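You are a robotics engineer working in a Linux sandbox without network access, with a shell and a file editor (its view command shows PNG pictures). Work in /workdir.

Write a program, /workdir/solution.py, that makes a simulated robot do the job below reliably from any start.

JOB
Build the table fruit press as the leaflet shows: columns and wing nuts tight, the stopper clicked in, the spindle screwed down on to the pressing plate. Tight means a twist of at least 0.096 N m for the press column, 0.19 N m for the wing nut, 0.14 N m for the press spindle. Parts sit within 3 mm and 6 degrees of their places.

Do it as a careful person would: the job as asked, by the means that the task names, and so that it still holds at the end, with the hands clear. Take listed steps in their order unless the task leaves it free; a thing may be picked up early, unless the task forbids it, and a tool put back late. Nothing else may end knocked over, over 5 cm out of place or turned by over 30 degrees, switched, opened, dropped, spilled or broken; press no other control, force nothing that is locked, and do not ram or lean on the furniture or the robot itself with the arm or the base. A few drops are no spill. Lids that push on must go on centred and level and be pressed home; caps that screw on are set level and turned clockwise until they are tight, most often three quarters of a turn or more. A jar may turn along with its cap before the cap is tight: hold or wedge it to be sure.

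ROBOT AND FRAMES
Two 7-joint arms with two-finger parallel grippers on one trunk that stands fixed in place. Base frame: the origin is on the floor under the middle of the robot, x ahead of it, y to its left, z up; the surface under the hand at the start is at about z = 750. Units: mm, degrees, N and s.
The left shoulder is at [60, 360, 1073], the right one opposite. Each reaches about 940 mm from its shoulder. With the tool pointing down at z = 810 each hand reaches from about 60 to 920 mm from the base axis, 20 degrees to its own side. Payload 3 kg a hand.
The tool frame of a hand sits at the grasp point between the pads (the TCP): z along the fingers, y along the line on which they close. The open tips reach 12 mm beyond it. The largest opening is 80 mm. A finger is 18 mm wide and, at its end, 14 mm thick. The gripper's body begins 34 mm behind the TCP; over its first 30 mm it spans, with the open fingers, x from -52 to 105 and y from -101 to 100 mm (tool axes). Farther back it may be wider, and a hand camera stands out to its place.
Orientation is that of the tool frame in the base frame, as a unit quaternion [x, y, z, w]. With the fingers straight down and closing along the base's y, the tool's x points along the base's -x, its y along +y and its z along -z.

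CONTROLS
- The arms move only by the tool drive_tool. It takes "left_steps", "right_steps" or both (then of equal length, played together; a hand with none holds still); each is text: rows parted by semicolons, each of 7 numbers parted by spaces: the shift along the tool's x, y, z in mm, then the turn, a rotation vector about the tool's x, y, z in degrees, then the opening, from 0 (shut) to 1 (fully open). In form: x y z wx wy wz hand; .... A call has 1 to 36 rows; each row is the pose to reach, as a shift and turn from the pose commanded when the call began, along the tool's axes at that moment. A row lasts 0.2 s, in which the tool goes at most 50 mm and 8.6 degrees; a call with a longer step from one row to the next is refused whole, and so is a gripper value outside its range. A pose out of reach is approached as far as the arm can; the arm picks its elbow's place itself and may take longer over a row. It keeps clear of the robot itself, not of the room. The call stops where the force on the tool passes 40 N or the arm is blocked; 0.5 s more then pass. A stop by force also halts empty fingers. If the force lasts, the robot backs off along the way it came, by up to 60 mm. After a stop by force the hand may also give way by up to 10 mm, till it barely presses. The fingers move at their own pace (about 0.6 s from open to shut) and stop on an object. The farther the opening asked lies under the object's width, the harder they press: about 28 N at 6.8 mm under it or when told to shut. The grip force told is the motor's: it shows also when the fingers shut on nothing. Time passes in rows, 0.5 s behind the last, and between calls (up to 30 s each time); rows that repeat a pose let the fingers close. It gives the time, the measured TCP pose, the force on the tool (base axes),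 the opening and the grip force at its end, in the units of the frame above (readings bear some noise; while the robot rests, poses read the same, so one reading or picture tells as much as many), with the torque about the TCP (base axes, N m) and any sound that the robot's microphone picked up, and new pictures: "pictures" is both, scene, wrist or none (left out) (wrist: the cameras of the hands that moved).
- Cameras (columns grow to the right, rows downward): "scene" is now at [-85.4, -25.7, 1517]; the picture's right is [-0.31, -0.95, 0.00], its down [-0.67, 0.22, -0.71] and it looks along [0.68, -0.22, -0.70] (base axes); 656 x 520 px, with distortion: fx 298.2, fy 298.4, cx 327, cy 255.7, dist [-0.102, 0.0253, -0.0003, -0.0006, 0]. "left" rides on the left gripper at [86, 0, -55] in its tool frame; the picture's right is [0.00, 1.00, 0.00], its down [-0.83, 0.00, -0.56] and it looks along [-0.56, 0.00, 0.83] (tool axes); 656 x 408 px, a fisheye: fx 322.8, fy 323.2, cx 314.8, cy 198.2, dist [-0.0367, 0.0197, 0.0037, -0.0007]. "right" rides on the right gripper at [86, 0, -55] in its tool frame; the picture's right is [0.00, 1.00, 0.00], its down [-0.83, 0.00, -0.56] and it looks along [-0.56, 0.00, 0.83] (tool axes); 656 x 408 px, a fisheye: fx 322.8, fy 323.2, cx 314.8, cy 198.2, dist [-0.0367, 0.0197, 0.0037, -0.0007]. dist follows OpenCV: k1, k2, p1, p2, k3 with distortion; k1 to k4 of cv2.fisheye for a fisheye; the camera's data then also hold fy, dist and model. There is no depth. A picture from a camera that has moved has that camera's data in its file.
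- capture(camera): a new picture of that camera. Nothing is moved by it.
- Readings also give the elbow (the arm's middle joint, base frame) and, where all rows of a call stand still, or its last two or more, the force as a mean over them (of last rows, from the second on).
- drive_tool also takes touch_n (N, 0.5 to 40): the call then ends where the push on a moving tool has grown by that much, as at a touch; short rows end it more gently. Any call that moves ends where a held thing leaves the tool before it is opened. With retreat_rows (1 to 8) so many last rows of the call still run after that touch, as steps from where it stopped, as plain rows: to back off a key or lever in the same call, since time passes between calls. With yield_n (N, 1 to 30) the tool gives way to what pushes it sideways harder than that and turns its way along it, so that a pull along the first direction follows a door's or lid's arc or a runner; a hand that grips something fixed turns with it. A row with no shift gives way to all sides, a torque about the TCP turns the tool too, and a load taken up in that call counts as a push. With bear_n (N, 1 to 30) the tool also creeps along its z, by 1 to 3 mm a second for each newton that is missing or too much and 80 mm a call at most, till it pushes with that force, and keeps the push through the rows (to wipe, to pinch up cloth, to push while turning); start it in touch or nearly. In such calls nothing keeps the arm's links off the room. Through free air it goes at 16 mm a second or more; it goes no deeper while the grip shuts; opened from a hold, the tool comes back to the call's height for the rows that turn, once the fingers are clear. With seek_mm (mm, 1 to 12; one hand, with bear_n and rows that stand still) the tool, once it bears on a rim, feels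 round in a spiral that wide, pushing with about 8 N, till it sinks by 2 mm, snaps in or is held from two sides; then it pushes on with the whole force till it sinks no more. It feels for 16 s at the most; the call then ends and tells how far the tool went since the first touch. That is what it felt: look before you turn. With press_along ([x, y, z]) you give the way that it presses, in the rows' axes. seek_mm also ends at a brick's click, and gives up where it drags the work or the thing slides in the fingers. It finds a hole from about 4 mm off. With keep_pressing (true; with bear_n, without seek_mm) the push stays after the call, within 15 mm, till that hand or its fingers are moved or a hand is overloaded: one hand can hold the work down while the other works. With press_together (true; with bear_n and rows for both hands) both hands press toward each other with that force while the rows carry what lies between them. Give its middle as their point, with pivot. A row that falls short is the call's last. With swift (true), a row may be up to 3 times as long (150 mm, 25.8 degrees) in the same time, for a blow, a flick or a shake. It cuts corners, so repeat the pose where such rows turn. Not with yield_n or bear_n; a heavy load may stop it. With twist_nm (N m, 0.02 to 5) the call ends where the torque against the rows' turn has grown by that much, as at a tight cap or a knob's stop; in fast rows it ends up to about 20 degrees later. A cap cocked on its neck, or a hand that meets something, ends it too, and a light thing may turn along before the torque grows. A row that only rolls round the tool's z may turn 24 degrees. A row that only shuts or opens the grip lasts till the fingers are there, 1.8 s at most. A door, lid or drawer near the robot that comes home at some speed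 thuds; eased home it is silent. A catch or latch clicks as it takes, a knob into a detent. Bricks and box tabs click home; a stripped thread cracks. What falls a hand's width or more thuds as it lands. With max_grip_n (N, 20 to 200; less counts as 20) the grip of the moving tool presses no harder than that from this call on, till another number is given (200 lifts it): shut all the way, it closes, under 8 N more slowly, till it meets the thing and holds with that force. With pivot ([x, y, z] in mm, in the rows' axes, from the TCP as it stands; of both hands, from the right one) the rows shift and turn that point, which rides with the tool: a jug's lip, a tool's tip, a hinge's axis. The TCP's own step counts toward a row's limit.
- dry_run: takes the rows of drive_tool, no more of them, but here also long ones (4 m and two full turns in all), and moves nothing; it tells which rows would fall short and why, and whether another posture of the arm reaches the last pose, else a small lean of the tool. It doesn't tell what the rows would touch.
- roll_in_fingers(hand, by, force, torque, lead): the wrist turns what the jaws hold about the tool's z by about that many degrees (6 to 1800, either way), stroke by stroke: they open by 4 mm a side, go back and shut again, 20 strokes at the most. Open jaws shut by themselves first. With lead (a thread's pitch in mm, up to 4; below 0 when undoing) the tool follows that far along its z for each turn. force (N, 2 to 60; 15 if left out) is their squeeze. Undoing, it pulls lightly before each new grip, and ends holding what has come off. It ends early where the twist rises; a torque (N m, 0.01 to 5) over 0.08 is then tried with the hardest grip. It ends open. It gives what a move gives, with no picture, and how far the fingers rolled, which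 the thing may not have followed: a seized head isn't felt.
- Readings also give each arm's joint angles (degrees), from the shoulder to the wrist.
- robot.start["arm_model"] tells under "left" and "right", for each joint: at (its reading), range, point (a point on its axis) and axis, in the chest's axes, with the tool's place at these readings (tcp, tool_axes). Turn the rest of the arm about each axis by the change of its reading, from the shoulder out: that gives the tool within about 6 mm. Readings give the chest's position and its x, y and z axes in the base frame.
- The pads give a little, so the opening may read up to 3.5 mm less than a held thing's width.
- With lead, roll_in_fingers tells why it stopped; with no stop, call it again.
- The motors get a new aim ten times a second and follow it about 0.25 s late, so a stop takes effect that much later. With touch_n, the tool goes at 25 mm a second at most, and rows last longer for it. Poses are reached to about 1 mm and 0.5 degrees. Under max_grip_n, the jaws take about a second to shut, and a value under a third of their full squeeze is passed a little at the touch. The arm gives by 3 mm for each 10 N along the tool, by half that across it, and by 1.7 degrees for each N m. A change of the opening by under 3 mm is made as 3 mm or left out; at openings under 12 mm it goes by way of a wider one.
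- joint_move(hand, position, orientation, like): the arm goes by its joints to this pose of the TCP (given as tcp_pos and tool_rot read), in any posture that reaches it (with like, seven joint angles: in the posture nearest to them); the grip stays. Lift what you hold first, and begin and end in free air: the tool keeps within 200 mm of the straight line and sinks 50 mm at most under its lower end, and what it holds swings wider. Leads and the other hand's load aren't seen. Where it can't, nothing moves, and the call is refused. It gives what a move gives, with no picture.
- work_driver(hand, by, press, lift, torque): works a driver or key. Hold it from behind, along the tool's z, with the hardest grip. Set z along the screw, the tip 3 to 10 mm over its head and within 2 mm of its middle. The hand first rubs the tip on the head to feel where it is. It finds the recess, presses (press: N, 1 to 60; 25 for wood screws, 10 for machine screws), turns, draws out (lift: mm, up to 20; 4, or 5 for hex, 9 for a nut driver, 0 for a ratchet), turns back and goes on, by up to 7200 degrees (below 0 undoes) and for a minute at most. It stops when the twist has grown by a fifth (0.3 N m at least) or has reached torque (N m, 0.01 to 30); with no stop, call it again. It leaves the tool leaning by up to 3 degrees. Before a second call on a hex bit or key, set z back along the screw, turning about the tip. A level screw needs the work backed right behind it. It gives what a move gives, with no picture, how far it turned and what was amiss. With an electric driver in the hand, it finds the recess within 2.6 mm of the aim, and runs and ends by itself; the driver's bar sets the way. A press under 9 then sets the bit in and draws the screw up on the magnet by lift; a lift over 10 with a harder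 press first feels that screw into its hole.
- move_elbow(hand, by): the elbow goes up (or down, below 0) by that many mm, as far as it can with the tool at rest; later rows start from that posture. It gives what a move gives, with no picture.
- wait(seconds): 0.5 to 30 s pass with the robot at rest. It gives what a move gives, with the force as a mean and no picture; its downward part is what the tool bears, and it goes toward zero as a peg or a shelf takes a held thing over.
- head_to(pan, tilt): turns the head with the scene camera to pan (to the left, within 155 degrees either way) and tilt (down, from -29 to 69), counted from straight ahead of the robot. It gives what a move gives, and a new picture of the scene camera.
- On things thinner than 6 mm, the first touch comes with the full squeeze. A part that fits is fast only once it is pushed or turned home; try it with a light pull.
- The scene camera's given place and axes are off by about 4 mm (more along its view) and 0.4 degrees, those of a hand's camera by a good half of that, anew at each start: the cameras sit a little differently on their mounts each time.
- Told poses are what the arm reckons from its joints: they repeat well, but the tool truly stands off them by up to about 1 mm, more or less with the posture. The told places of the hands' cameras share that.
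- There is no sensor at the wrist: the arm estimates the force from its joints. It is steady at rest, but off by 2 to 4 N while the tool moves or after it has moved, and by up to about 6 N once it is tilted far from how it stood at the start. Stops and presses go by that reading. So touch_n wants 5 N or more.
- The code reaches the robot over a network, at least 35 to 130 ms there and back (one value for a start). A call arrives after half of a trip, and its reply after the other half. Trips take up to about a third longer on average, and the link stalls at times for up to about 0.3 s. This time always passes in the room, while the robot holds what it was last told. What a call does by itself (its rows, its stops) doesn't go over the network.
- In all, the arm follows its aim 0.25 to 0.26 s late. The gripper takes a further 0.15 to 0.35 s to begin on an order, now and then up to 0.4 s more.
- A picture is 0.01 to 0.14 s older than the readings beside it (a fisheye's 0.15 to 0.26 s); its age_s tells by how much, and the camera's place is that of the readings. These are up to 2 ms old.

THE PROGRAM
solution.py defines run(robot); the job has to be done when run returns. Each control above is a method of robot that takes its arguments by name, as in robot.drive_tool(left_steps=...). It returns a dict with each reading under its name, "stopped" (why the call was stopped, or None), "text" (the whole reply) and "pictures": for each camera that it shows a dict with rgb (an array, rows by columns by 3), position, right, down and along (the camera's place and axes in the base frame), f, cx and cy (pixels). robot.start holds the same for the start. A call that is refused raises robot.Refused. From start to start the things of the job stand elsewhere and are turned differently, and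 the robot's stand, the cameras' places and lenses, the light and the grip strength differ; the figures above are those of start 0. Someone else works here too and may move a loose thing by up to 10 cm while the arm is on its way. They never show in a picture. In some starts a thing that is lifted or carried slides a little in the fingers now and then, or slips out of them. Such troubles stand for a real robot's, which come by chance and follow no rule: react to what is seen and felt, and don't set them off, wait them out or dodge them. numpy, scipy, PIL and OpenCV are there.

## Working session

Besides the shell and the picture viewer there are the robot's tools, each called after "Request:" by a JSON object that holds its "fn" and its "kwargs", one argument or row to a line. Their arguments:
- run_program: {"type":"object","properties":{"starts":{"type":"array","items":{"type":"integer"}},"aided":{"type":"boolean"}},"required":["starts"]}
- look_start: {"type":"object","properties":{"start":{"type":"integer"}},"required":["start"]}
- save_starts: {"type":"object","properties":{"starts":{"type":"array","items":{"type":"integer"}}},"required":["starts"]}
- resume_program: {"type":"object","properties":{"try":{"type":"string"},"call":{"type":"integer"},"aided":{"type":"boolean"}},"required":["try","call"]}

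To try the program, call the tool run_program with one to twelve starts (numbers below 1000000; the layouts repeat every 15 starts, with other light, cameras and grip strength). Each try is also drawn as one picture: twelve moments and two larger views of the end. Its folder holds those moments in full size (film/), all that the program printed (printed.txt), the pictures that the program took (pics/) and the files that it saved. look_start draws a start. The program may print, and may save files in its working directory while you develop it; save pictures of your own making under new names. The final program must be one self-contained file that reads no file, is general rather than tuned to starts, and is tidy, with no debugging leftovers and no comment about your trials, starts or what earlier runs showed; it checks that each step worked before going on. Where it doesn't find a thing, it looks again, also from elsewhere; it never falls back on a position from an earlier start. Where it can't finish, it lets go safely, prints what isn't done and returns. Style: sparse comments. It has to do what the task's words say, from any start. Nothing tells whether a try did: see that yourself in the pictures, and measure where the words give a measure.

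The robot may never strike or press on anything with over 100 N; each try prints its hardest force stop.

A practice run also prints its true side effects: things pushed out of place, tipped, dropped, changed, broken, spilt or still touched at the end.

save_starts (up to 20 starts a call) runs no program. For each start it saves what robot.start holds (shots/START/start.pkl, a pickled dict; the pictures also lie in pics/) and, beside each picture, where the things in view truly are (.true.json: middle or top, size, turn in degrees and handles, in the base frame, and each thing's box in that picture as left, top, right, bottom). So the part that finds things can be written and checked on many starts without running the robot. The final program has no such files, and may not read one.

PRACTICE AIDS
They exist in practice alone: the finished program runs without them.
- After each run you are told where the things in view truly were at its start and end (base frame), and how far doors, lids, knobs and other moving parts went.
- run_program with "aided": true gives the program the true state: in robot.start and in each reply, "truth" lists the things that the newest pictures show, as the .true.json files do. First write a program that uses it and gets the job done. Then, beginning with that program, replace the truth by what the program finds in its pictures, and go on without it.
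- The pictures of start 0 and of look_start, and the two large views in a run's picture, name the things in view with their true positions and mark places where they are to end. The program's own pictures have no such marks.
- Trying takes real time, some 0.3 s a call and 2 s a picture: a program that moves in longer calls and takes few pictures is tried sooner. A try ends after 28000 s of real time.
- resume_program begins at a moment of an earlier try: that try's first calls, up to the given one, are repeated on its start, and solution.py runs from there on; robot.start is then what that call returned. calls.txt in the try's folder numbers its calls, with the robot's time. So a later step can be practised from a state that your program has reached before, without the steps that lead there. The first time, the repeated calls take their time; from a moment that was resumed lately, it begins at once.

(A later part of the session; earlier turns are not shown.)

```bash
cd /workdir; sed -n 1,330p src/50_job.py
```

```text
# ---------------------------------------------------------------- the job

SURVEY = {'right': [(170, -20), (130, -190), (130, -360), (20, -470), (-90, -350), (-90, -190), (-130, -20)],
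          'left': [(-50, 280), (-100, 150), (130, 130), (130, 330), (-50, 300)]}
PECKS = [(0, 0), (0, 1.3), (0, -1.3), (1.2, 0), (-1.2, 0), (1.2, 1.5), (-1.2, 1.5), (-1.2, -1.5), (1.2, -1.5),
         (0, 2.8), (0, -2.8)]
SPIRAL = [0.56 * np.sqrt(k) * heading(137.5 * k)[:2] for k in range(20)]
DROOP = 0.15  # How far a load may sag, for each millimetre that it reaches beyond the fingers.
PATIENCE = 2400  # Seconds after which no new try is begun.


class Job:
    def __init__(self, robot):
        self.robot = robot
        self.right, self.left = self.arms = Arm(robot, 'right'), Arm(robot, 'left')
        self.base, self.board, self.leaflet = None, None, Thing(LEAFLET, None)
        self.fixed, self.parts = [], []

    def things(self, *but):
        return [thing for thing in self.fixed + self.parts if thing.pose is not None and thing not in but]

    # Moving and looking

    def park(self, arm):
        if norm((arm.pose - arm.home)[:3, 3]) > 30:
            self.go(arm, arm.home, arm.opening)

    def go(self, arm, goal, opening, then=()):
        """Goes up, across and down, as high as the things on the way ask for, in a posture that also suits what follows."""
        points = np.r_[tips(max(opening, arm.opening, arm.gap)), BODY][::2]
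        if arm.load:
            held = carry(arm.hold, arm.load.shape.points[::3])
            points = np.r_[points, held + DROOP * np.outer(norm(held[:, :2], axis=1), Z)]
        pace, relief = (45, 15) if arm.load else (70, 19), Relief(self.things())
        for unwound in (False, True):
            if unwound or not arm.load and not arm.elbow_is_up():
                arm.unwind()
            up, over = overpass(arm, arm.aim, goal, relief, points)
            way = [up, over, goal, *then]
            if passes(arm, arm.joints, way, relief) < len(way) or not arm.can_pass(way):
                continue
            rising = arm.steps(arm.aim, [up, up], *pace) if up[2, 3] > arm.aim[2, 3] + 2 else []
            poses = arm.steps(up, [over, over, goal] if over[2, 3] > goal[2, 3] + 2 else [goal], *pace) + [goal] * 2
            if arm.drive(rising + poses, [arm.opening] * len(rising) + [opening] * len(poses), 8, swift=True):
                miss = inverse(arm.aim) @ arm.pose
                arm.aim = arm.aim @ nudge(0.5 * np.r_[miss[:3, 3], rotvec(miss[:3, :3])])
                return
            if arm.stopped:
                arm.shift(25 * Z)
                break
        arm.shun(goal)
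        raise Trouble('the %s arm did not get there' % arm.side)

    def travel(self, arm, goal, opening, then=()):
        self.park(self.left if arm is self.right else self.right)
        self.go(arm, goal, opening, then)

    def look(self, target, count=1, distance=200, arms=None, earlier=()):
        """Views of a point from several sides."""
        views, relief = [], Relief(self.things())
        for _ in range(count):
            choices = [(*viewpoint(arm, target, distance, relief, [*earlier, *views]), arm) for arm in arms or self.arms]
            cost, pose, arm = min(choices, key=lambda one: one[0] + norm((one[1] - one[2].pose)[:3, 3]) / 300)
            if np.isfinite(cost):
                self.travel(arm, pose, 80)
                views.append(arm.view())
        return views

    def survey(self, arm, earlier=()):
        views = []
        for x, y in SURVEY[arm.side]:
            target = carry(self.board.pose, (x, y, 8))
            near = [view for view in [*earlier, *views] if norm(view.project(target) - view.centre) < 60]
            views += self.look(target, 1, 250, [arm], near)
        return views

    # Finding things

    def lay_out(self, board):
        """Puts down what the kit has at set places on its board."""
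        self.board = Thing(BOARD, board)
        self.fixed = [self.base, self.board, self.leaflet, Thing(LABEL, board), Thing(TABLE, board @ frame((-174, 0, -12)))]
        homes = {'column': PINS[:2], 'slat': SLOTS[::-1], 'bar': [RISERS], 'nut': [None] * 2}
        self.parts = [Part(kind, None if home is None else board @ home)
                      for kind in KINDS.values() for home in homes.get(kind.name, [None])]

    def find_bench(self):
        picture = self.robot.start['pictures']['scene']
        for pan in (-10, -35, 15, None):
            scene = View(picture)
            at, score = red_disc(scene, 795)
            if score > 0.5:
                break
            if pan is None:
                raise Trouble('the base of the press is not in sight')
            for arm in self.arms:
                self.park(arm)
            picture = self.robot.head_to(pan=pan, tilt=45)['pictures']['scene']
        self.base = Thing(BASE, frame((*at[:2], 762)))
        self.lay_out(self.base.pose)
        self.measure_leaflet(self.base.pose @ frame((265, 0, -12)), [scene], 24,
                             grid(np.arange(-70, 71, 10), np.arange(-400, 401, 10)), 8)

    def measure_leaflet(self, pose, views, degrees, shifts, blur):
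        others = self.things(self.leaflet)
        for view in views:
            view.explain(others)
        pose = slide(LEAFLET, [spun(pose, Z, a) for a in range(-degrees, degrees + 1, 3)], shifts, views, blur)
        self.leaflet.pose = fit(LEAFLET, pose, views, others, (15, 15, 0.1, 0.1, 0.1, 4), pose, (10, 8, 6, 4, 3))

    def measure_base(self):
        """Finds the base and the mounting error of the right hand's camera together."""
        views = []
        for _ in range(3):
            views += self.look(carry(self.base.pose, 30 * Z), 4, 235, [self.right], views)
            find_fingers(views)
            for view in views:
                view.explain([])
            turns = [spun(self.base.pose, Z, a) for a in range(-8, 9, 4)]
            pose = slide(BASE, turns, grid(*[np.arange(-40, 41, 4)] * 2), views, 4)
            spread = (10, 10, 8, 0.01, 0.01, 5)
            pose = fit(BASE, pose, views, [], spread, pose, (8, 6, 4), None, 500)
            pose = fit(BASE, pose, views, [], spread, pose, (4, 3, 3, 2, 2), LENS_SPREAD, 500)
            if agreement(BASE, pose, views, []) > 0.2:
                self.base, self.right.lens = Thing(BASE, pose), inverse(views[0].told) @ views[0].pose
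                self.lay_out(pose)
                return views
        raise Trouble('the base of the press is not clear to see')

    def take_stock(self):
        self.find_bench()
        views = self.measure_base() + self.survey(self.right)
        board = self.board.pose
        self.lay_out(fit(BOARD, board, views, self.things(self.board), (1.5, 1.5, 0.01, 0.01, 0.01, 1), board, most=800))
        lefts = self.survey(self.left)
        find_fingers(lefts)
        board = self.board.pose
        self.lay_out(fit(BOARD, board, lefts, self.things(self.board), (0.5, 0.5, 0.3, 0.01, 0.01, 0.1), board,
                         (6, 4, 3, 2, 2), LENS_SPREAD, 800))
        self.left.lens = inverse(lefts[0].told) @ lefts[0].pose
        views += lefts
        self.measure_leaflet(self.leaflet.pose, views, 6, grid(np.arange(-70, 71, 5), np.arange(-30, 31, 5)), 5)
        for name in ('hoop', 'plate', 'spindle', 'nut', 'stopper'):
            for part in self.of_kind(name):
                score, pose = locate(part.kind, views, self.things())
                part.pose = pose if score > 0.6 * part.kind.least else None
                if score < part.kind.least + 0.03:
                    self.attempt(self.find, part)

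    def of_kind(self, name):
        return [part for part in self.parts if part.kind.name == name]

    def find(self, part):
        """Looks closely at a part where it was last, and else searches the table for it."""
        kind, surveys, found = part.kind, [], [(0, None, [])]
        if part.pose is not None:
            part.last_seen, part.hints = part.middle, [*part.hints, part.pose]
        part.in_stand, last = False, part.last_seen
        for search in range(4):
            near = last
            if search % 2 or last is None:
                surveys += self.survey(self.right, surveys) + self.survey(self.left, surveys)
                pose = locate(kind, surveys[-12:], self.things(part))[1]
                near = None if pose is None else carry(pose, kind.shape.middle)
            if near is not None:
                found.append(self.close_in(part, near))
            score, pose, views = best_of(found)
            if score > kind.least * (1 - 0.13 * search):
                part.pose, part.views, part.hints = pose, views, []
                part.seat = self.seat_under(part)
                return
        part.pose = None
        raise Trouble('it is not to be found')

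    def close_in(self, part, near):
        """How well close views show a part near a point, less a little for the way that it has come; its pose; the views."""
        kind, views, hints = part.kind, [], part.hints
        for _ in range(3):
            views = views[-2:] + self.look(near, 2, earlier=views)
            score, pose = locate(kind, views, self.things(part), near, hints)
            middle = near if pose is None else carry(pose, kind.shape.middle)
            score -= 0 if part.last_seen is None else min(norm(middle - part.last_seen) / 3000, 0.04)
            elsewhere = score > 0.7 * kind.least and norm(middle - near) > 30
            if not elsewhere and (score > kind.least + 0.05 or len(views) > 2):
                break
            if score > 0.7 * kind.least:
                near, hints = middle, [*part.hints, pose]
        return score, pose, views

    def seat_under(self, part):
        """The free seat in which a part stands, if any."""
        goals = places(part.kind, self.base, part.kind.seats, self.things(part))
        return next((goal for goal in goals if norm((self.base.pose @ goal.local - part.pose)[:2, 3]) < 3
                     and abs(rotvec((inverse(self.base.pose @ goal.local) @ part.pose)[:3, :3])[2]) < 9
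                     and self.sits(part, goal, False)), None)

    def sits(self, part, goal, home):
        """Whether a part's pose is that of its seat: right home, or else on the way there."""
        seat, kind = self.base.pose @ goal.local, part.kind
        height, lean = (part.pose - seat)[2, 3] + kind.travel, norm(between(part.pose[:3, 2], seat[:3, 2]))
        turned = 0 if kind.rounded or kind.thread else wrap(bearing(part.pose[:3, 0]) - bearing(seat[:3, 0]), 180)
        slack = 0 if home else kind.travel + 1 + 3 * (kind.shape is STOPPER)
        return (-3.5 < height < 2.2 + slack and lean < (4.5 if home or not slack > 1 else 12) and abs(turned) < 5
                and norm((part.pose - seat)[:2, 3]) < (2.5 if home else 4))

    def inspect(self, part, views):
        """Sets the pose of a part that was put in its seat to what the views show; tells whether they show it."""
        seat, kind = self.base.pose @ part.seat.local, part.kind
        pose = frame((*seat[:2, 3], part.pose[2, 3]), turn(Z, bearing(part.pose[:3, 0])))
        rivals = [pose] + [spun(pose, heading(a), lean) for lean in (5, 10, 18) for a in range(0, 360, 45)]
        if not kind.rounded:
            rivals += [spun(pose, Z, a) for a in (range(-90, 90, 5) if kind.thread else range(-20, 21, 4))]
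        if part.shape is BAR:
            rivals += [spun(pose, Z, a, (0, y, 0)) for a in range(-24, 25) for y in (-105, 105)]
        rises, others = np.outer(np.arange(-6, part.seat.depth + 8, 1.5), Z), self.things(part)
        for view in views:
            view.explain(others)
        fits = [fit(part.shape, start, views, others, (0.5, 0.5, 2, 1.5, 1.5, 3), frame(pose[:3, 3]), (5, 3, 2, 2))
                for start in (pose, slide(part.shape, rivals, rises, views, 0.8))]
        score, found = best_of((agreement(part.shape, one, views, others) - price, one) for one, price in zip(fits, (0, 0.06)))
        seen = score > min(0.5 * kind.least, 0.12) and (found - seat)[2, 3] > -3 - kind.travel
        part.pose = found if seen else pose
        return seen

    # Carrying parts

    def plan(self, part, later=None, **options):
        """The next leg for a part, one that the arm is known to get through."""
        now, leg, shunned = self.things(part), None, [list(arm.shunned) for arm in self.arms]
        for _ in range(8):
            leg = route(self.arms, part, self.base, self.board, now, later or now, **options)
            snag = leg and self.rehearse(leg, Relief(now))
            if snag is None:
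                break
            leg.arm.shun(snag, 30)
            leg = None
        self.right.shunned, self.left.shunned = shunned
        return leg

    def rehearse(self, leg, relief):
        """The end of a leg that the arm would not get to, if any. It is unwound where that helps."""
        arm = leg.arm
        self.park(self.left if arm is self.right else self.right)
        take, leave = leg.source @ leg.grasp.pose, leg.goal.host.pose @ leg.goal.local @ leg.grasp.pose
        way = [*overpass(arm, arm.aim, take @ BACK, relief, BODY[::4]), take @ BACK, take,
               *overpass(arm, take, leave, relief, BODY[::4]), leave, arm.in_reach(leave @ BACK)]
        if not arm.elbow_is_up() or passes(arm, arm.joints, way, relief) < len(way):
            count = 1 + passes(arm, READY, way[1:], relief)
            if count < len(way):
                return leave if count > 4 else take
            arm.unwind()
        return None if arm.can_pass(way[1:]) else leave if arm.can_pass(way[1:5]) else take

    def pick(self, part, leg):
        arm, grasp = leg.arm, leg.grasp
        taking = inverse(part.pose) @ leg.source @ grasp.pose
        self.travel(arm, part.pose @ taking @ BACK, grasp.opening, [part.pose @ taking])
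        view, others = arm.view(), self.things(part)
        spread = (1.5, 1.5, 0.01, 1.5, 1.5, 2) if part.in_stand else (2, 2, 0.01, 0.01, 0.01, 4)
        pose = fit(part.shape, part.pose, [view] + part.views, others, spread, frame(part.pose[:3, 3]), (6, 4, 3, 2))
        if not view.still_shows(Thing(part.shape, pose), others) and norm(part.middle - part.doubted) > 4:
            part.doubted = part.middle
            raise Trouble('it is no longer where it was')
        part.pose, tool = pose, pose @ taking
        self.lower_round(arm, tool, grasp)
        arm.shut(grasp.width - 6 if grasp.rough else 80)
        askew = not -4 < arm.gap - grasp.width < 2.5
        if askew:
            arm.shun(tool)
            if not (grasp.rough and part.shape in (NUT, STOPPER) and 2 < arm.gap < grasp.opening - 1):
                arm.fingers(grasp.opening)
                raise Trouble('the fingers did not shut on it')
            grasp = grasp._replace(width=arm.gap)
        slip = inverse(arm.pose) @ tool
        arm.hold = nudge(np.r_[slip[:3, 3] * [1, 0, 1], rotvec(slip[:3, :3]) * Y]) @ inverse(grasp.pose)
        arm.load, arm.grasp, arm.first_hold = part, grasp, arm.hold
        part.pose, part.hints, part.views = None, [pose], []
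        part.in_stand, part.fast, part.proof = False, False, 0
        arm.shift(24 * Z, step=12)
        if askew:
            raise Trouble('it turned in the fingers')

    def lower_round(self, arm, tool, grasp):
        """Brings the open fingers to a pose; for a low grip, down to just over the ground."""
        arm.move(tool @ frame(-24 * Z))
        if arm.feel((tool - arm.pose)[:3, 3], 7):
            if norm((tool - arm.pose)[:3, 3]) > 2.5:
                arm.shun(tool)
                raise Trouble('the fingers met something')
            arm.shift(0.7 * Z)
        elif grasp.short and Relief(self.fixed).rise(carry(tool, tips(grasp.opening))) > -3.5:
            arm.shift((0.2 if arm.feel(-7 * Z, step=2.5) else 7) * Z)

    def see_load(self, arm, goal, price):
        """Looks whether the part has slid in the fingers, and where its goal is; tells how much that changed."""
        view, host, shape = arm.view(), goal.host, arm.load.shape
        before = (host.pose @ goal.local - arm.pose @ arm.hold)[:3, 3]
        pose = slid(shape, arm.pose @ arm.first_hold, arm.pose @ frame(3 * Z), view, price)
        arm.hold = inverse(arm.pose) @ pose
        if goal.depth:
            host.pose = fit(host.shape, host.first_pose, [view], self.things(host) + [Thing(shape, pose)],
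                            (1.5, 1.5, 0.01, 0.01, 0.01, 0.7), host.pose, (6, 4, 3, 2), most=600)
        return norm((host.pose @ goal.local - pose)[:3, 3] - before)

    @staticmethod
    def above(arm, goal, height, aside=(0, 0)):
        """The tool pose that holds the part this high over its goal."""
        return moved(goal.host.pose @ goal.local @ frame((*aside, 0)), height * Z) @ inverse(arm.hold)

    @staticmethod
    def left_to_go(arm, goal):
        return (arm.pose @ arm.hold - goal.host.pose @ goal.local)[2, 3]

    def enter(self, arm, goal):
        """Lowers the part into its goal, feeling for the way in; tells whether it went in."""
        kind = arm.load.kind
        if not goal.depth:
            arm.move(self.above(arm, goal, 6))
            return arm.feel(-22 * Z)
        pecks = {STOPPER: SPIRAL, SLAT: PECKS}.get(kind.shape)
        height, sill, rim = goal.depth + 3, min(0.6 * goal.depth, goal.depth - 3.5), 0
        for aside in pecks or PECKS[:1] * 2:
            arm.align(self.above(arm, goal, height, aside), arm.hold[:3, 3])
            touched = arm.feel(-(height + 6) * Z, step=3 if kind.shape is STOPPER else 4.5)
            if touched and not pecks and sill < self.left_to_go(arm, goal) < goal.depth + 6:
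                rim = self.left_to_go(arm, goal)
                arm.bear(8, seek_mm=3)
            left = self.left_to_go(arm, goal)
```

```bash
cd /workdir; sed -n 330,650p src/50_job.py
```

```text
            left = self.left_to_go(arm, goal)
            if left < -3 or left > goal.depth + 10:
                break
            if touched and left < sill + 2 * (left < rim - 3):
                if kind.shape is STOPPER and goal.host is self.base:
                    arm.feel(-8 * Z, 20, 3)
                elif left > 1.5:
                    arm.feel(-(left + 4) * Z, 10)
                return True
            rim = max(rim, left)
            height = 2.5 + (max(left, goal.depth) if kind.shape is STOPPER else left)
        return False

    def put(self, arm, goal):
        cloud = carry(goal.host.pose @ goal.local, arm.load.shape.points)
        low = goal.depth + 10
        high = max(low, Relief(self.things()).rise(cloud, 9) + 10)
        self.travel(arm, self.above(arm, goal, high), 0, [self.above(arm, goal, 0)])
        for price in (0.09, 0.04, 0.02):
            for _ in range(3):
                change = self.see_load(arm, goal, price)
                if change < 2.5 and self.left_to_go(arm, goal) < low + 15:
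                    break
                if change > 2.5:
                    arm.move(self.above(arm, goal, max(low, self.left_to_go(arm, goal))), rest=2)
                else:
                    arm.move(self.above(arm, goal, self.left_to_go(arm, goal)))
                    if not arm.move(self.above(arm, goal, low), rest=2):
                        raise Trouble('it caught on the way down')
            if self.enter(arm, goal):
                return
            arm.shift(max(4, low - self.left_to_go(arm, goal)) * Z, rest=2)
        raise Trouble('it does not go in')

    def let_go(self, arm, goal=None):
        part = arm.load
        part.pose = goal.host.pose @ goal.local if goal and goal.depth else arm.pose @ arm.hold
        part.in_stand = bool(goal and goal.depth and goal.host is self.board)
        arm.load = None
        arm.fingers(arm.grasp.opening)
        self.back_off(arm)

    @staticmethod
    def back_off(arm):
        arm.move(arm.in_reach(arm.aim @ BACK), rest=2)

    def transfer(self, part, leg):
        arm, goal = leg.arm, leg.goal
        self.pick(part, leg)
        part.hints.append(goal.host.pose @ goal.local)
        self.put(arm, goal)
        part.hints = []
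        if goal.host is self.base:
            part.seat = goal
            if part.kind.thread:
                return self.screw(arm, part)
        self.let_go(arm, goal)

    # Fastening

    def screw(self, arm, part, turned=0):
        """Turns a part that sits on its thread, stroke by stroke, till it is tight.

        The wrist reads twists roughly, so what they exceed a loose part's by is summed up as `proof`.
        """
        thread, seat = part.kind.thread, self.base.pose @ part.seat.local
        grip = seat[:3, 3] + (part.kind.grips[0].point[2] + 3.3) * Z
        arm.load, part.pose = None, arm.pose @ arm.hold
        if tilt(arm.aim @ frame(rot=DOWN)) > 1.5 or norm((arm.pose[:3, 3] - grip)[:2]) > 1.5:
            arm.fingers(thread.opening)
            arm.move(upright(grip - thread.sunk(turned) * Z, arm.split(arm.aim)[6]))
        for _ in range(45):
            before = arm.posture(arm.aim)[2]
            room = before + thread.stroke / 2
            if room < 25:
                self.wind_back(arm, part, grip - thread.sunk(turned) * Z)
                continue
            late = part.proof > 0 or turned + room > thread.degrees - 330
            angle = 10 if part.proof and not part.kind.rounded else room - 7 * late
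            twists = self.stroke(arm, thread, angle, thread.sunk(turned + angle) - thread.sunk(turned), late)
            turned += before - arm.posture(arm.aim)[2]
            missed = arm.gap < part.kind.grips[0].width - 3
            arm.fingers(thread.opening)
            part.pose = frame(seat[:3, 3] - thread.sunk(turned) * Z, turn(Z, bearing((arm.pose @ arm.hold)[:3, 0])))
            if twists and not missed:
                twist = np.mean([thread.limit if twist is None else twist - arm.twist for twist in twists])
                part.proof = max(0, part.proof + twist - thread.loose)
            part.fast = part.proof > 0.2
            if part.fast or missed or turned > thread.degrees + 1100:
                break
        self.back_off(arm)
        if not part.fast:
            raise Trouble('it does not get tight')

    @staticmethod
    def stroke(arm, thread, angle, sink, late):
        """Grips and turns. Late in the thread, or after a stop, a slow bit follows.

        Gives the twists read then, with None for a stop at the limit.
        """
        poses = [arm.aim] * (3 if arm.opening else 0) + arm.rolled(arm.aim, angle, sink, 15 if late else 23.5)
        free = arm.drive(poses, [0] * len(poses), 8, swift=True, twist_nm=thread.limit)
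        if not free and not any(word in arm.stopped for word in ('torque', 'twist')):
            raise Trouble('the hand was stopped while it turned')
        if free and not late:
            return []
        twists = [None] if not free else [arm.twist] if angle > 40 else []
        arm.drive(arm.rolled(arm.aim, 7, 0, 2.5), [0] * 3, 8, twist_nm=0.8)
        return twists + [arm.twist]

    @staticmethod
    def wind_back(arm, part, grip):
        thread = part.kind.thread
        if not arm.opening:
            arm.fingers(thread.opening)
        back = thread.stroke / 2 - arm.posture(arm.aim)[2] if part.kind.rounded else thread.stroke
        poses = arm.rolled(arm.aim, -back, 0, 23.5)
        end = upright(grip, arm.split(poses[-1])[6])
        poses = [moved(pose, thread.lift * Z) for pose in [arm.aim] * 2 + poses + [end]] if thread.lift else poses[:-1]
        if not arm.drive(poses + [end], [thread.opening] * (len(poses) + 1), 8, swift=True):
            raise Trouble('the hand was stopped while it went back')

    def reach_for(self, part, at, yaws, opening):
        """Brings the best placed hand down to a point on a part that is in its seat."""
        relief = Relief(self.things(part))
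        tools = np.array([upright(at, yaw) for yaw in yaws])
        checks = [(tips(opening), 2, 1, np.inf), (BODY, 9, 5, np.inf)]
        costs = np.array([charge(strain(arm, tools, relief, 35), tools, relief, checks)
                          + abs(arm.posture(tools)[2] - arm.posture(arm.aim)[2]) / 400
                          + norm(arm.pose[:3, 3] - at) / 300 for arm in self.arms])
        if not np.isfinite(costs.min()):
            raise Trouble('no hand gets at it')
        side, yaw = np.unravel_index(costs.argmin(), costs.shape)
        arm, tool = self.arms[side], tools[yaw]
        self.travel(arm, tool @ frame(-22 * Z), opening)
        return arm, tool

    def screw_on(self, part):
        """Takes up a part again that is on its thread but not yet tight."""
        seat = self.base.pose @ part.seat.local
        at = np.r_[seat[:2, 3], part.pose[2, 3] + part.kind.grips[0].point[2] + 3.3]
        yaws = bearing(part.pose[:3, 0]) + np.arange(0, 360, 15 if part.kind.rounded else 180)
        arm, tool = self.reach_for(part, at, yaws, part.kind.thread.opening)
        if arm.feel((tool - arm.pose)[:3, 3], 7):
            raise Trouble('the fingers met something')
        arm.hold = inverse(arm.pose) @ part.pose
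        self.screw(arm, part, part.kind.thread.degrees * np.clip((seat - part.pose)[2, 3] / part.kind.thread.travel, 0, 1))

    def click_in(self, part):
        """Presses on the stopper with the shut fingers, harder and harder, till it clicks."""
        top = carry(self.base.pose @ part.seat.local, 38.4 * Z)
        arm, tool = self.reach_for(part, top + 12 * Z, range(0, 360, 15), 0)
        arm.feel((tool - arm.pose)[:3, 3] - 6 * Z, 7)
        for newtons in (14, 22, 30):
            if not arm.clicked:
                arm.bear(newtons)
        if not arm.clicked:
            arm.shift(-6 * Z, step=1)
        arm.aim = arm.pose
        self.back_off(arm)
        arm.fingers(60)
        part.proof += 1
        part.fast = arm.clicked or part.proof > 2
        if not part.fast:
            part.seat = None
            raise Trouble('no click was heard')

    # Seeing it through

    def advance(self, part):
        """Does the next thing that a part needs."""
        if not part.seat and not part.in_stand:
            self.find(part)
        if not part.seat:
            for arm in self.arms:
                arm.clicked = False
            leg = self.plan(part)
            self.transfer(part, leg) if leg else self.clear_round(part)
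        while part.seat and not part.done:
            part.fast |= part.shape is STOPPER and any(arm.clicked for arm in self.arms)
            ready = part.fast or not (part.kind.thread or part.shape is STOPPER)
            if self.confirm(part, ready):
                part.done = ready
                if not ready:
                    self.screw_on(part) if part.kind.thread else self.click_in(part)
                continue
            part.fast, part.proof = False, 0
            if not self.sits(part, part.seat, False) or not part.kind.thread:
                part.seat = None
            raise Trouble('it does not sit right')

    def confirm(self, part, home):
        """Whether a part sits in its seat, as seen from where the hand is or, in doubt, from two more sides."""
        arm = min(self.arms, key=lambda one: norm(one.pose[:3, 3] - part.middle))
        views, pose = [arm.view()], part.pose
        if self.inspect(part, views) and self.sits(part, part.seat, home):
            return True
        part.pose = pose
        views += self.look(part.middle, 2, 170, earlier=views)
        return self.inspect(part, views) and self.sits(part, part.seat, home)

    def clear_round(self, part):
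        """Moves away a loose part that keeps the hands from this one."""
        loose = [other for other in self.parts if other is not part and other.pose is not None and not other.seat]
        for other in sorted(loose, key=lambda one: norm(one.middle - part.middle) - one.shape.radius)[:4]:
            rest = self.things(part, other)
            if route(self.arms, part, self.base, self.board, rest, rest):
                return self.set_aside(other, away_from=part.middle)
        raise Trouble('no hand gets at it')

    def set_aside(self, part, **options):
        if not part.in_stand:
            self.find(part)
        leg = self.plan(part, direct=False, **options)
        if not leg:
            raise Trouble('the %s can not be moved' % part.kind.name)
        self.transfer(part, leg)

    def make_room(self):
        """Lays parts down elsewhere that no hand would get at once the press has grown."""
        built = []
        for part in self.parts:
            if part.pose is not None and part.shape not in (COLUMN, SLAT):
                later = self.fixed + built + [one for one in self.parts[len(built) + 1:] if one.pose is not None]
                for _ in range(3):
                    leg = route(self.arms, part, self.base, self.board, later, later)
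                    if not built or leg and leg.cost < 19:
                        break
                    self.attempt(self.set_aside, part, later=later)
                    if part.pose is None:
                        break
            seats = places(part.kind, self.base, part.kind.seats, built)
            built.append(Thing(part.shape, self.base.pose @ seats[0].local))

    def attempt(self, step, part, **options):
        """Tries a step; after trouble the hands are left empty and clear."""
        try:
            step(part, **options)
        except Exception as trouble:
            print('%s: %s' % (part.kind.name, trouble))
            part.in_stand = False
            for arm in self.arms:
                self.free_hand(arm)

    def free_hand(self, arm):
        for put_away in (self.lay_down, self.lay_down, self.lower_here):
            part = arm.load
            try:
                if part:
                    arm.check_load()
                    put_away(arm)
            except Dropped:
                part.last_seen, arm.load = carry(arm.pose @ arm.hold, part.shape.middle), None
                part.last_seen[2] = min(part.last_seen[2], Relief(self.things()).height(part.last_seen, 5) + 15)
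            except Exception as trouble:
                print('%s, while laying it down: %s' % (part.kind.name, trouble))
        if arm.pose[2, 3] < 1050:
            arm.aim = arm.pose
            arm.fingers(min(80, arm.gap + 14) if arm.opening == 0 else arm.opening)
            self.back_off(arm)

    def lower_here(self, arm):
        arm.aim = arm.pose
        arm.feel(-max(1, 3 - Relief(self.fixed).rise(carry(arm.pose @ arm.hold, arm.load.shape.points))) * Z)
        self.let_go(arm)

    def lay_down(self, arm):
        """Puts what a hand holds where it can be taken up again."""
        kind, things = arm.load.kind, self.things()
        relief, down = Relief(things), downward(arm.load.hints[0])
        goals = stands(kind, self.board, things)
        for rest, _ in kind.rests:
            rest = nearest_rest(kind, rest, down)
            bare = sorted(spots(kind, rest, self.board, relief, arm.pose[:3, 3]), key=lambda goal: goal.cost)
            goals += [goal._replace(cost=goal.cost + 3) for goal in leaning(kind, bare[:1000], down)]
        poses = np.array([goal.host.pose @ goal.local for goal in goals])
        costs = prices(arm, [arm.grasp], poses, True, relief, 30)[0] + [goal.cost for goal in goals]
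        if not np.isfinite(costs.min()):
            raise Trouble('there is no room for it')
        goal = goals[costs.argmin()]
        self.put(arm, goal)
        self.let_go(arm, goal)

    def mount(self, parts):
        """Mounts the parts of one kind; one that gives trouble waits till the others are in."""
        while not all(part.done for part in parts):
            part = min((part for part in parts if not part.done), key=lambda one: one.tries // 3)
            if part.tries == 12 or max(arm.time for arm in self.arms) > PATIENCE:
                raise Trouble('the %s could not be mounted' % part.kind.name)
            part.tries += 1
            self.attempt(self.advance, part)

    def review(self):
        """A last look at the whole press. The hoop hides and holds the slats."""
        views = self.look(carry(self.base.pose, 110 * Z), 4, 230)
        for part in self.parts:
            if part.shape is not SLAT and self.inspect(part, views):
                part.done = self.sits(part, part.seat, False)


def run(robot):
    job = Job(robot)
    try:
        job.take_stock()
        job.make_room()
        for name in KINDS:
            job.mount(job.of_kind(name))
        job.review()
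    except Exception as trouble:
        print('Stopped:', trouble)
    for arm in job.arms:
        try:
            job.park(arm)
        except (Trouble, robot.Refused) as trouble:
            print('Not parked:', trouble)
    undone = [part.kind.name for part in job.parts if not part.done] if job.parts else list(KINDS)
    print('Not done: ' + ', '.join(undone) if undone else 'The press is built.')
```

```bash
cd /workdir; cat src/30_vision.py
```

```text
# ---------------------------------------------------------------- pictures

BINS = 8
LENS_SPREAD = (4, 4, 4, 0.5, 0.5, 0.5)


def pierced(points, eye, planes):
    """Which lines of sight from the points to the eye pass through one of the solids."""
    if not len(planes) or not len(points):
        return np.zeros(len(points), bool)
    flat = planes.reshape(-1, 4).astype(np.float32)
    near = (points.astype(np.float32) @ flat[:, :3].T + flat[:, 3] + 0.5).reshape(len(points), *planes.shape[:2])
    far = (flat[:, :3] @ eye.astype(np.float32) + flat[:, 3] + 0.5).reshape(planes.shape[:2])
    crossing = near / (near - far + 1e-9)
    enter = np.where(near > 0, np.where(far < 0, crossing, 2), 0).max(2)
    leave = np.where(far > 0, crossing, 1).min(2)
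    return (enter < leave).any(1)


class View:
    """A picture from a hand's camera, with the edges in it."""

    def __init__(self, picture, correction=np.eye(4), gap=None):
        self.rgb = np.ascontiguousarray(picture['rgb'])
        self.focal = float(picture['f']), float(picture.get('fy', picture['f']))
        self.centre = float(picture['cx']), float(picture['cy'])
        self.dist = [float(k) for k in picture['dist']]
        self.fisheye = picture.get('model') == 'fisheye'
        axes = Rotation.from_matrix(np.array([picture[k] for k in ('right', 'down', 'along')]).T).as_matrix()
        self.told = frame(picture['position'], axes)
        self.pose = self.told @ correction
        self.gap, self.hand = gap, []
        if gap is not None:
            tool = self.told @ inverse(LENS)
            self.hand = [Thing(PALM, tool)] + [Thing(FINGER, tool @ finger) for finger in fingers(gap - 1)]
        self.hidden = self.strange = self.gaps = self.chance = None

    @property
    def eye(self):
        return self.pose[:3, 3]

    def pixels(self, local):
        x, y, z = local[..., 0], local[..., 1], local[..., 2]
        k, r = self.dist, np.sqrt(x * x + y * y) + 1e-6
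        if self.fisheye:
            angle = np.minimum(np.arctan2(r, z), 1.5)
            s = angle * angle
            bent = angle * (1 + s * (k[0] + s * (k[1] + s * (k[2] + s * k[3]))))
        else:
            slope = np.minimum(r / np.maximum(z, 1e-6), 2)
            s = slope * slope
            bent = slope * (1 + s * (k[0] + s * (k[1] + s * k[4])))
        return np.stack([side * (bent / r) * f + c for side, f, c in zip((x, y), self.focal, self.centre)], -1)

    def project(self, points):
        return self.pixels((points - self.eye) @ self.pose[:3, :3])

    def inside(self, uv, border=5):
        u, v, (rows, columns) = uv[..., 0], uv[..., 1], self.rgb.shape[:2]
        return ((u > border) & (u < columns - 1 - border) & (v > border) & (v < rows - 1 - border)
                & ((u - self.centre[0]) ** 2 + (v - self.centre[1]) ** 2 < (345 - border) ** 2))

    def cell(self, uv):
        return (np.clip(uv[..., 1] + 0.5, 0, self.rgb.shape[0] - 1).astype(int),
                np.clip(uv[..., 0] + 0.5, 0, self.rgb.shape[1] - 1).astype(int))

    def shows(self, point):
        uv = self.project(point)
        return self.inside(uv, 12) and not self.hidden[self.cell(uv)]

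    def blockers(self, things, at, radius):
        """The planes of the solids that may stand between the camera and a ball."""
        found = [np.zeros((0, 18, 4))]
        for thing in things + self.hand:
            planes = thing.shape.planes @ inverse(thing.pose)
            ends = planes @ np.array([[*at, 1], [*self.eye, 1]]).T
            steps = np.linspace(0, 1, 25)
            distance = (ends[..., :1] * (1 - steps) + ends[..., 1:] * steps).max(1)
            found.append(planes[(distance < radius * (1 - steps) + norm(at - self.eye) / 48).any(1)])
        return np.concatenate(found)

    def outline(self, shape, pose, blockers=None, most=None):
        """The visible edge points of a shape: places, directions and lengths."""
        edges = shape.edges
        eye = carry(inverse(pose), self.eye)
        sight = eye - edges[:, :3]
        one, two = (sight * edges[:, 6:9]).sum(1) > 0, (sight * edges[:, 9:12]).sum(1) > 0
        edges = edges[(one != two) | (one & (edges[:, 12] > 0))]
        stride = -(-len(edges) // most) if most and len(edges) else 1
        edges = edges[::stride]
        points = carry(pose, edges[:, :3])
        keep = self.inside(self.project(points))
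        if blockers is not None:
            keep[keep] = ~pierced(points[keep], self.eye, np.r_[shape.planes @ inverse(pose), blockers])
        return points[keep], edges[keep, 3:6] @ pose[:3, :3].T, edges[keep, 13] * stride

    def across(self, points, directions):
        """Pixels of edge points, the unit normals there, and pixels to the millimetre along the edge."""
        uv = self.project(points)
        along = (self.project(points + 0.1 * directions) - uv) * 10
        scale = norm(along, axis=-1) + 1e-9
        return uv, along[..., ::-1] * [-1, 1] / scale[..., None], scale

    def trace(self, uv, normals, reach):
        """How far along each normal the picture has its edge, and how clear that edge is."""
        steps = np.arange(-reach - 2, reach + 2.1, 0.5)
        profile = 0
        for side in (-1, 0, 1):
            grid = uv[:, None] + normals[:, None] * steps[:, None] + side * (normals[:, ::-1] * [-1, 1])[:, None]
            profile = profile + cv2.remap(self.rgb, grid.astype(np.float32), None, cv2.INTER_LINEAR) / 3
        slope = norm(gaussian_filter1d(profile, 1.4, axis=1, order=1), axis=2)
        contrast = slope / (profile.mean((1, 2))[:, None] + 40)
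        peak = (slope[:, 1:-1] >= slope[:, :-2]) & (slope[:, 1:-1] > slope[:, 2:]) & (abs(steps[1:-1]) <= reach)
        worth = peak * np.sqrt(contrast[:, 1:-1]) * np.exp(-(steps[1:-1] / reach) ** 2)
        rows, best = np.arange(len(uv)), worth.argmax(1) + 1
        a, b, c = slope[rows, best - 1], slope[rows, best], slope[rows, best + 1]
        offset = steps[best] + 0.5 * np.clip((a - c) / (2 * (a - 2 * b + c) - 1e-9), -1, 1)
        return offset, np.clip(contrast[rows, best] / 0.03 - 0.35, 0, 1) * (worth.max(1) > 0)

    def gradients(self):
        soft = cv2.GaussianBlur(self.rgb.astype(np.float32), (0, 0), 0.8)
        level = cv2.blur(soft.mean(2), (5, 5))[..., None] + 40
        return [cv2.Sobel(soft, cv2.CV_32F, *order, scale=0.125) / level for order in ((1, 0), (0, 1))]

    def steepness(self):
        """For each direction, how clear an edge of it each pixel is, from 0 to 1."""
        gx, gy = self.gradients()
        levels = np.array([norm(gx * x + gy * y, axis=2) for x, y, _ in (heading(180 * k / BINS).tolist() for k in range(BINS))])
        levels = np.clip((levels - 0.6 * np.roll(levels, BINS // 2, 0)) / 0.032 - 0.2, 0, 1)
        return np.array([cv2.GaussianBlur(cv2.dilate(level, np.ones((2, 2), np.uint8)), (0, 0), 0.6) for level in levels])

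    def edges(self):
        """Edge pixels, with a bit for each direction."""
        gx, gy = self.gradients()
        xx, yy, xy = dot(gx, gx), dot(gy, gy), dot(gx, gy)
        angle = 0.5 * np.arctan2(2 * xy, xx - yy)
        size = np.sqrt((xx + yy + np.hypot(xx - yy, 2 * xy)) / 2)
        low = max(0.022, 3.2 * np.percentile(size, 35))
        thin = cv2.Canny((1000 * size * np.cos(angle)).astype(np.int16), (1000 * size * np.sin(angle)).astype(np.int16),
                         1000 * low, 1700 * low, L2gradient=True) > 0
        bits = np.zeros(thin.shape, np.uint8)
        bits[thin] = sum((abs(wrap(np.degrees(angle[thin]) - 180 * k / BINS, 180)) < 19) << k for k in range(BINS))
        return bits

    @staticmethod
    def bin(normals):
        return np.round(np.arctan2(normals[..., 1], normals[..., 0]) * BINS / np.pi).astype(int) % BINS

    def cover(self, things, grow):
        """The pixels that the things take up."""
        mask = np.zeros(self.rgb.shape[:2], np.uint8)
        for thing in things:
            for piece in thing.shape.pieces:
                points = carry(thing.pose, piece)
                uv = self.project(points[(points - self.eye) @ self.pose[:3, 2] > -5])
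                if len(uv):
                    cv2.fillConvexPoly(mask, cv2.convexHull(np.round(uv).astype(np.int32)), 1)
        return cv2.dilate(mask, np.ones((2 * grow + 1,) * 2, np.uint8)) > 0

    def explain(self, things):
        """Keeps the edges that the known things do not account for."""
        known = np.zeros((BINS, *self.rgb.shape[:2]), np.uint8)
        for thing in things:
            points, directions, _ = self.outline(thing.shape, thing.pose)
            bins = self.bin(self.across(points, directions)[1])
            for step in np.linspace(-1.5, 1.5, 5):
                known[(bins, *self.cell(self.project(points + step * directions)))] = 1
        known = known | np.roll(known, 1, 0) | np.roll(known, -1, 0)
        self.hidden = self.cover(self.hand, 6) | self.cover([thing for thing in things if thing.shape in (LABEL, LEAFLET)], 3)
        strange = [(self.edges & 1 << k > 0) & ~self.hidden & (cv2.dilate(mask, np.ones((5, 5), np.uint8)) == 0)
                   for k, mask in enumerate(known)]
        self.gaps = np.array([cv2.convertScaleAbs(cv2.distanceTransform((~edges).view(np.uint8), cv2.DIST_L2, 3), alpha=8)
                              for edges in strange])
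        self.strange, self.chance = np.any(strange, 0), {}

    def support(self, uv, normals, blur):
        """How much nearer pixels are to an unexplained edge of their direction than chance has it."""
        blur = 1.4 ** max(0, round(np.log(blur) / np.log(1.4)))
        near = np.round(100 * np.exp(-0.5 * (np.arange(256) / 8 / blur) ** 2)).astype(np.int8)
        if blur not in self.chance:
            mean = np.mean([cv2.LUT(gaps, near) for gaps in self.gaps], 0, np.float32)
            self.chance[blur] = cv2.GaussianBlur(mean, (0, 0), 3 + blur).astype(np.int8)
        cells = self.cell(uv)
        return (near[self.gaps[(self.bin(normals), *cells)]] - self.chance[blur][cells]) / 100

    def still_shows(self, thing, others):
        """Whether most of a thing's visible edges have an edge in the picture close by, best an unexplained one."""
        self.explain(others)
        blockers = self.blockers(others, thing.middle, thing.shape.radius)
        points, directions, lengths = self.outline(thing.shape, thing.pose, blockers, 300)
        uv, normals, scale = self.across(points, directions)
        gaps = self.gaps[(self.bin(normals), *self.cell(uv))] / 8 * norm(points - self.eye, axis=1) / self.focal[0]
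        clear = np.minimum(4 * self.trace(uv, normals, 3)[1], 1) if len(uv) else 0
        return ((gaps < 2) + clear - 1.05) @ (lengths * scale * ~self.hidden[self.cell(uv)]) > -10


def fit(shape, pose, views, things, spread, pivot=None, reaches=(6, 4, 3, 2, 2), lens_spread=None, most=300):
    """Moves a shape till its edges lie on those in the pictures.

    `spread` is how far it may be off, in mm and degrees about the axes of `pivot`. With `lens_spread`
    the views' common mounting error is found along with it.
    """
    pivot = frame(carry(pose, shape.middle)) if pivot is None else pivot
    prior = 1 / np.maximum(np.r_[spread, np.zeros(6) if lens_spread is None else lens_spread], 1e-4) ** 2
    blockers = [view.blockers(things, carry(pose, shape.middle), shape.radius + 5) for view in views]
    change = np.zeros(12)
    if lens_spread is not None:
        lens = inverse(views[0].told) @ views[0].pose
        change[6:] = [*lens[:3, 3], *rotvec(lens[:3, :3])]
    found = pose
    for reach in reaches:
        slopes, offsets, weights = [np.zeros((0, 12))], [[]], [[]]
        outlines = [(view, 1, view.outline(shape, found, planes, most)) for view, planes in zip(views, blockers)]
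        if lens_spread is not None:
            outlines += [(view, 0, view.outline(PAD, view.told @ inverse(LENS) @ finger))
                         for view in views for finger in fingers(view.gap)]
        for view, free, (points, directions, lengths) in outlines:
            if not len(points):
                continue
            uv, normals, scale = view.across(points, directions)
            offset, clear = view.trace(uv, normals, reach)
            pull = np.stack([((view.project(points + 0.1 * axis) - uv) * normals).sum(1) * 10 for axis in np.eye(3)], 1)
            parts = []
            for sign, about in ((free, pivot @ frame(change[:3])), (-1, view.pose)):
                parts += [sign * pull @ about[:3, :3],
                          sign * np.radians(np.cross(points - about[:3, 3], pull)) @ about[:3, :3]]
            slopes.append(np.hstack(parts))
            offsets.append(offset)
            weights.append(clear * np.minimum(lengths * scale / 5, 1) * (1 if free else 10))
        slopes, offsets, weights = map(np.concatenate, (slopes, offsets, weights))
        step = np.zeros(12)
        for _ in range(5):
            trust = weights / (1 + ((offsets - slopes @ step) / (0.3 * reach)) ** 2) ** 2
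            step = np.linalg.solve(slopes.T * trust @ slopes + np.diag(prior), slopes.T * trust @ offsets - prior * change)
        change += step
        found = pivot @ nudge(change[:6]) @ inverse(pivot) @ pose
        if lens_spread is not None:
            for view in views:
                view.pose = view.told @ nudge(change[6:])
    return found


def agreement(shape, pose, views, things):
    """The share of a shape's visible edges that the pictures confirm."""
    good = shown = 0
    for view in views:
        blockers = view.blockers(things, carry(pose, shape.middle), shape.radius)
        points, directions, lengths = view.outline(shape, pose, blockers, 300)
        if len(points):
            uv, normals, scale = view.across(points, directions)
            good += view.support(uv, normals, 1) @ (lengths * scale)
            shown += lengths @ scale
    return good / (shown + 40)


def displaced(points, changes, about):
    """Points after each of many small changes: shifts, or shifts and turns about a point."""
    points, changes = np.float32(points.T)[:, None], np.float32(changes.T)[..., None]
    swing = np.cross(np.radians(changes[3:]), points - np.float32(about)[:, None, None], axis=0) if len(changes) > 3 else 0
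    return np.moveaxis(points + changes[:3] + swing, 0, -1)


def sweep(shape, pose, changes, views, blur, most=None):
    """How well the pictures bear out a shape after each of the small changes."""
    good, shown = np.zeros(len(changes)), 40
    for view in views:
        points, directions, lengths = view.outline(shape, pose, np.zeros((0, 18, 4)), most or int(50 + shape.radius))
        if len(points):
            _, normals, scale = view.across(points, directions)
            into = inverse(view.pose)
            local = (changes.reshape(-1, 3) @ view.pose[:3, :3]).reshape(changes.shape)
            uv = view.pixels(displaced(carry(into, points), local, carry(into @ pose, shape.middle)))
            support = view.support(uv, normals, blur * view.focal[0] / norm(points - view.eye, axis=1).mean())
            good += (support * view.inside(uv)) @ (lengths * scale)
            shown += lengths @ scale
    return good / shown


def grid(xs, ys):
    return np.stack(np.meshgrid(xs, ys, [0.0], indexing='ij'), -1).reshape(-1, 3)


def slide(shape, poses, shifts, views, blur):
    """The best of the poses, at the best of the shifts."""
    scores = np.array([sweep(shape, pose, shifts, views, blur, 250) for pose in poses])
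    pose, shift = np.unravel_index(scores.argmax(), scores.shape)
    return moved(poses[pose], shifts[shift])


def slid(shape, pose, pads, view, price):
    """Where a held part is now. It counts as slid down, or as swung, only if that explains the view better by a price."""
    steepness, side = view.steepness(), unit(np.cross(pads[:3, 1], Z))
    down, steps = np.cross(pads[:3, 1], side), grid(np.arange(-1.5, 1.6, 0.5), np.arange(-1.5, 13.1, 0.5))
    sinks = steps[:, 1] * (steps[:, 1] > 2)
    blockers, found = view.blockers([], carry(pose, shape.middle), shape.radius + 15), []
    for angle in np.arange(-30, 31, 1.5):
        swung = spun(pads, Y, angle) @ inverse(pads) @ pose
        points, directions, lengths = view.outline(shape, swung, blockers, 400)
        uv, normals, scale = view.across(points, directions)
        telling = np.hypot(*[dot(view.project(points + way) - uv, normals) for way in (side, down)])
        weights = lengths * scale * np.minimum(telling / 1.2, 1) ** 2
        uv = view.project(points + (steps @ np.array([side, down, Z]))[:, None])
        scores = ((steepness[(view.bin(normals), *view.cell(uv))] - 0.3) * view.inside(uv)) @ weights / (weights.sum() + 30)
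        scores -= price * (2 if abs(angle) > 2 else sinks > 0)
        found.append((scores.max(), moved(swung if abs(angle) > 2 else pose, sinks[scores.argmax()] * down)))
    return best_of(found)[1]


def red_disc(view, height):
    """Where a picture shows a red disc like the press's tray near that height, and how clearly."""
    xs, ys = np.arange(350, 1050, 5), np.arange(-650, 650, 5)
    points = grid(xs, ys) + height * Z
    uv = view.project(points)
    red, green, blue = view.rgb[view.cell(uv)].T
    shown = view.inside(uv) & ((points - view.eye) @ view.pose[:3, 2] > 0)
    mask = ((red > 1.7 * green + 5) & (red > 1.5 * blue) & shown).reshape(len(xs), len(ys)).astype(np.float32)
    radius = 5 * norm(np.mgrid[-26:27, -26:27], axis=0)
    disc, ring = radius < 85, (radius > 100) & (radius < 130)
    score = cv2.filter2D(mask, -1, disc / disc.sum() - 0.5 * ring / ring.sum())
    return points[score.argmax()], score.max()


def find_fingers(views):
    """Sets the views right, roughly, by where they show the black pads end."""
    side, tip = np.linspace(-5, 8, 6), np.linspace(3, 8, 4)
    dark = np.r_[np.outer(side, Z) + [8.7, 8.5, 0], np.outer(tip, Y) + [8.7, 0, 7.6], np.outer(tip, Y) + [-7.4, 0, -6.3]]
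    light = dark + np.repeat([[0, 1.6, 0], [0, 0, 2.4], [-2.6, 0, 0]], [6, 4, 4], 0)
    shifts, score = np.mgrid[-9:9.1:0.75, -9:9.1:0.75, -9:9.1:0.75].reshape(3, -1).T, 0
    for view in views:
        grey = np.log(view.rgb.mean(2) + 10)
        for points, sign in ((light, 1), (dark, -1)):
            points = points + view.gap / 2 * Y
            local = carry(inverse(LENS), np.r_[points, points * [1, -1, 1]])
            score = score + sign * grey[view.cell(view.pixels(local - shifts[:, None]))].sum(1)
    for view in views:
        view.pose = view.told @ frame(shifts[np.argmax(score)])
```

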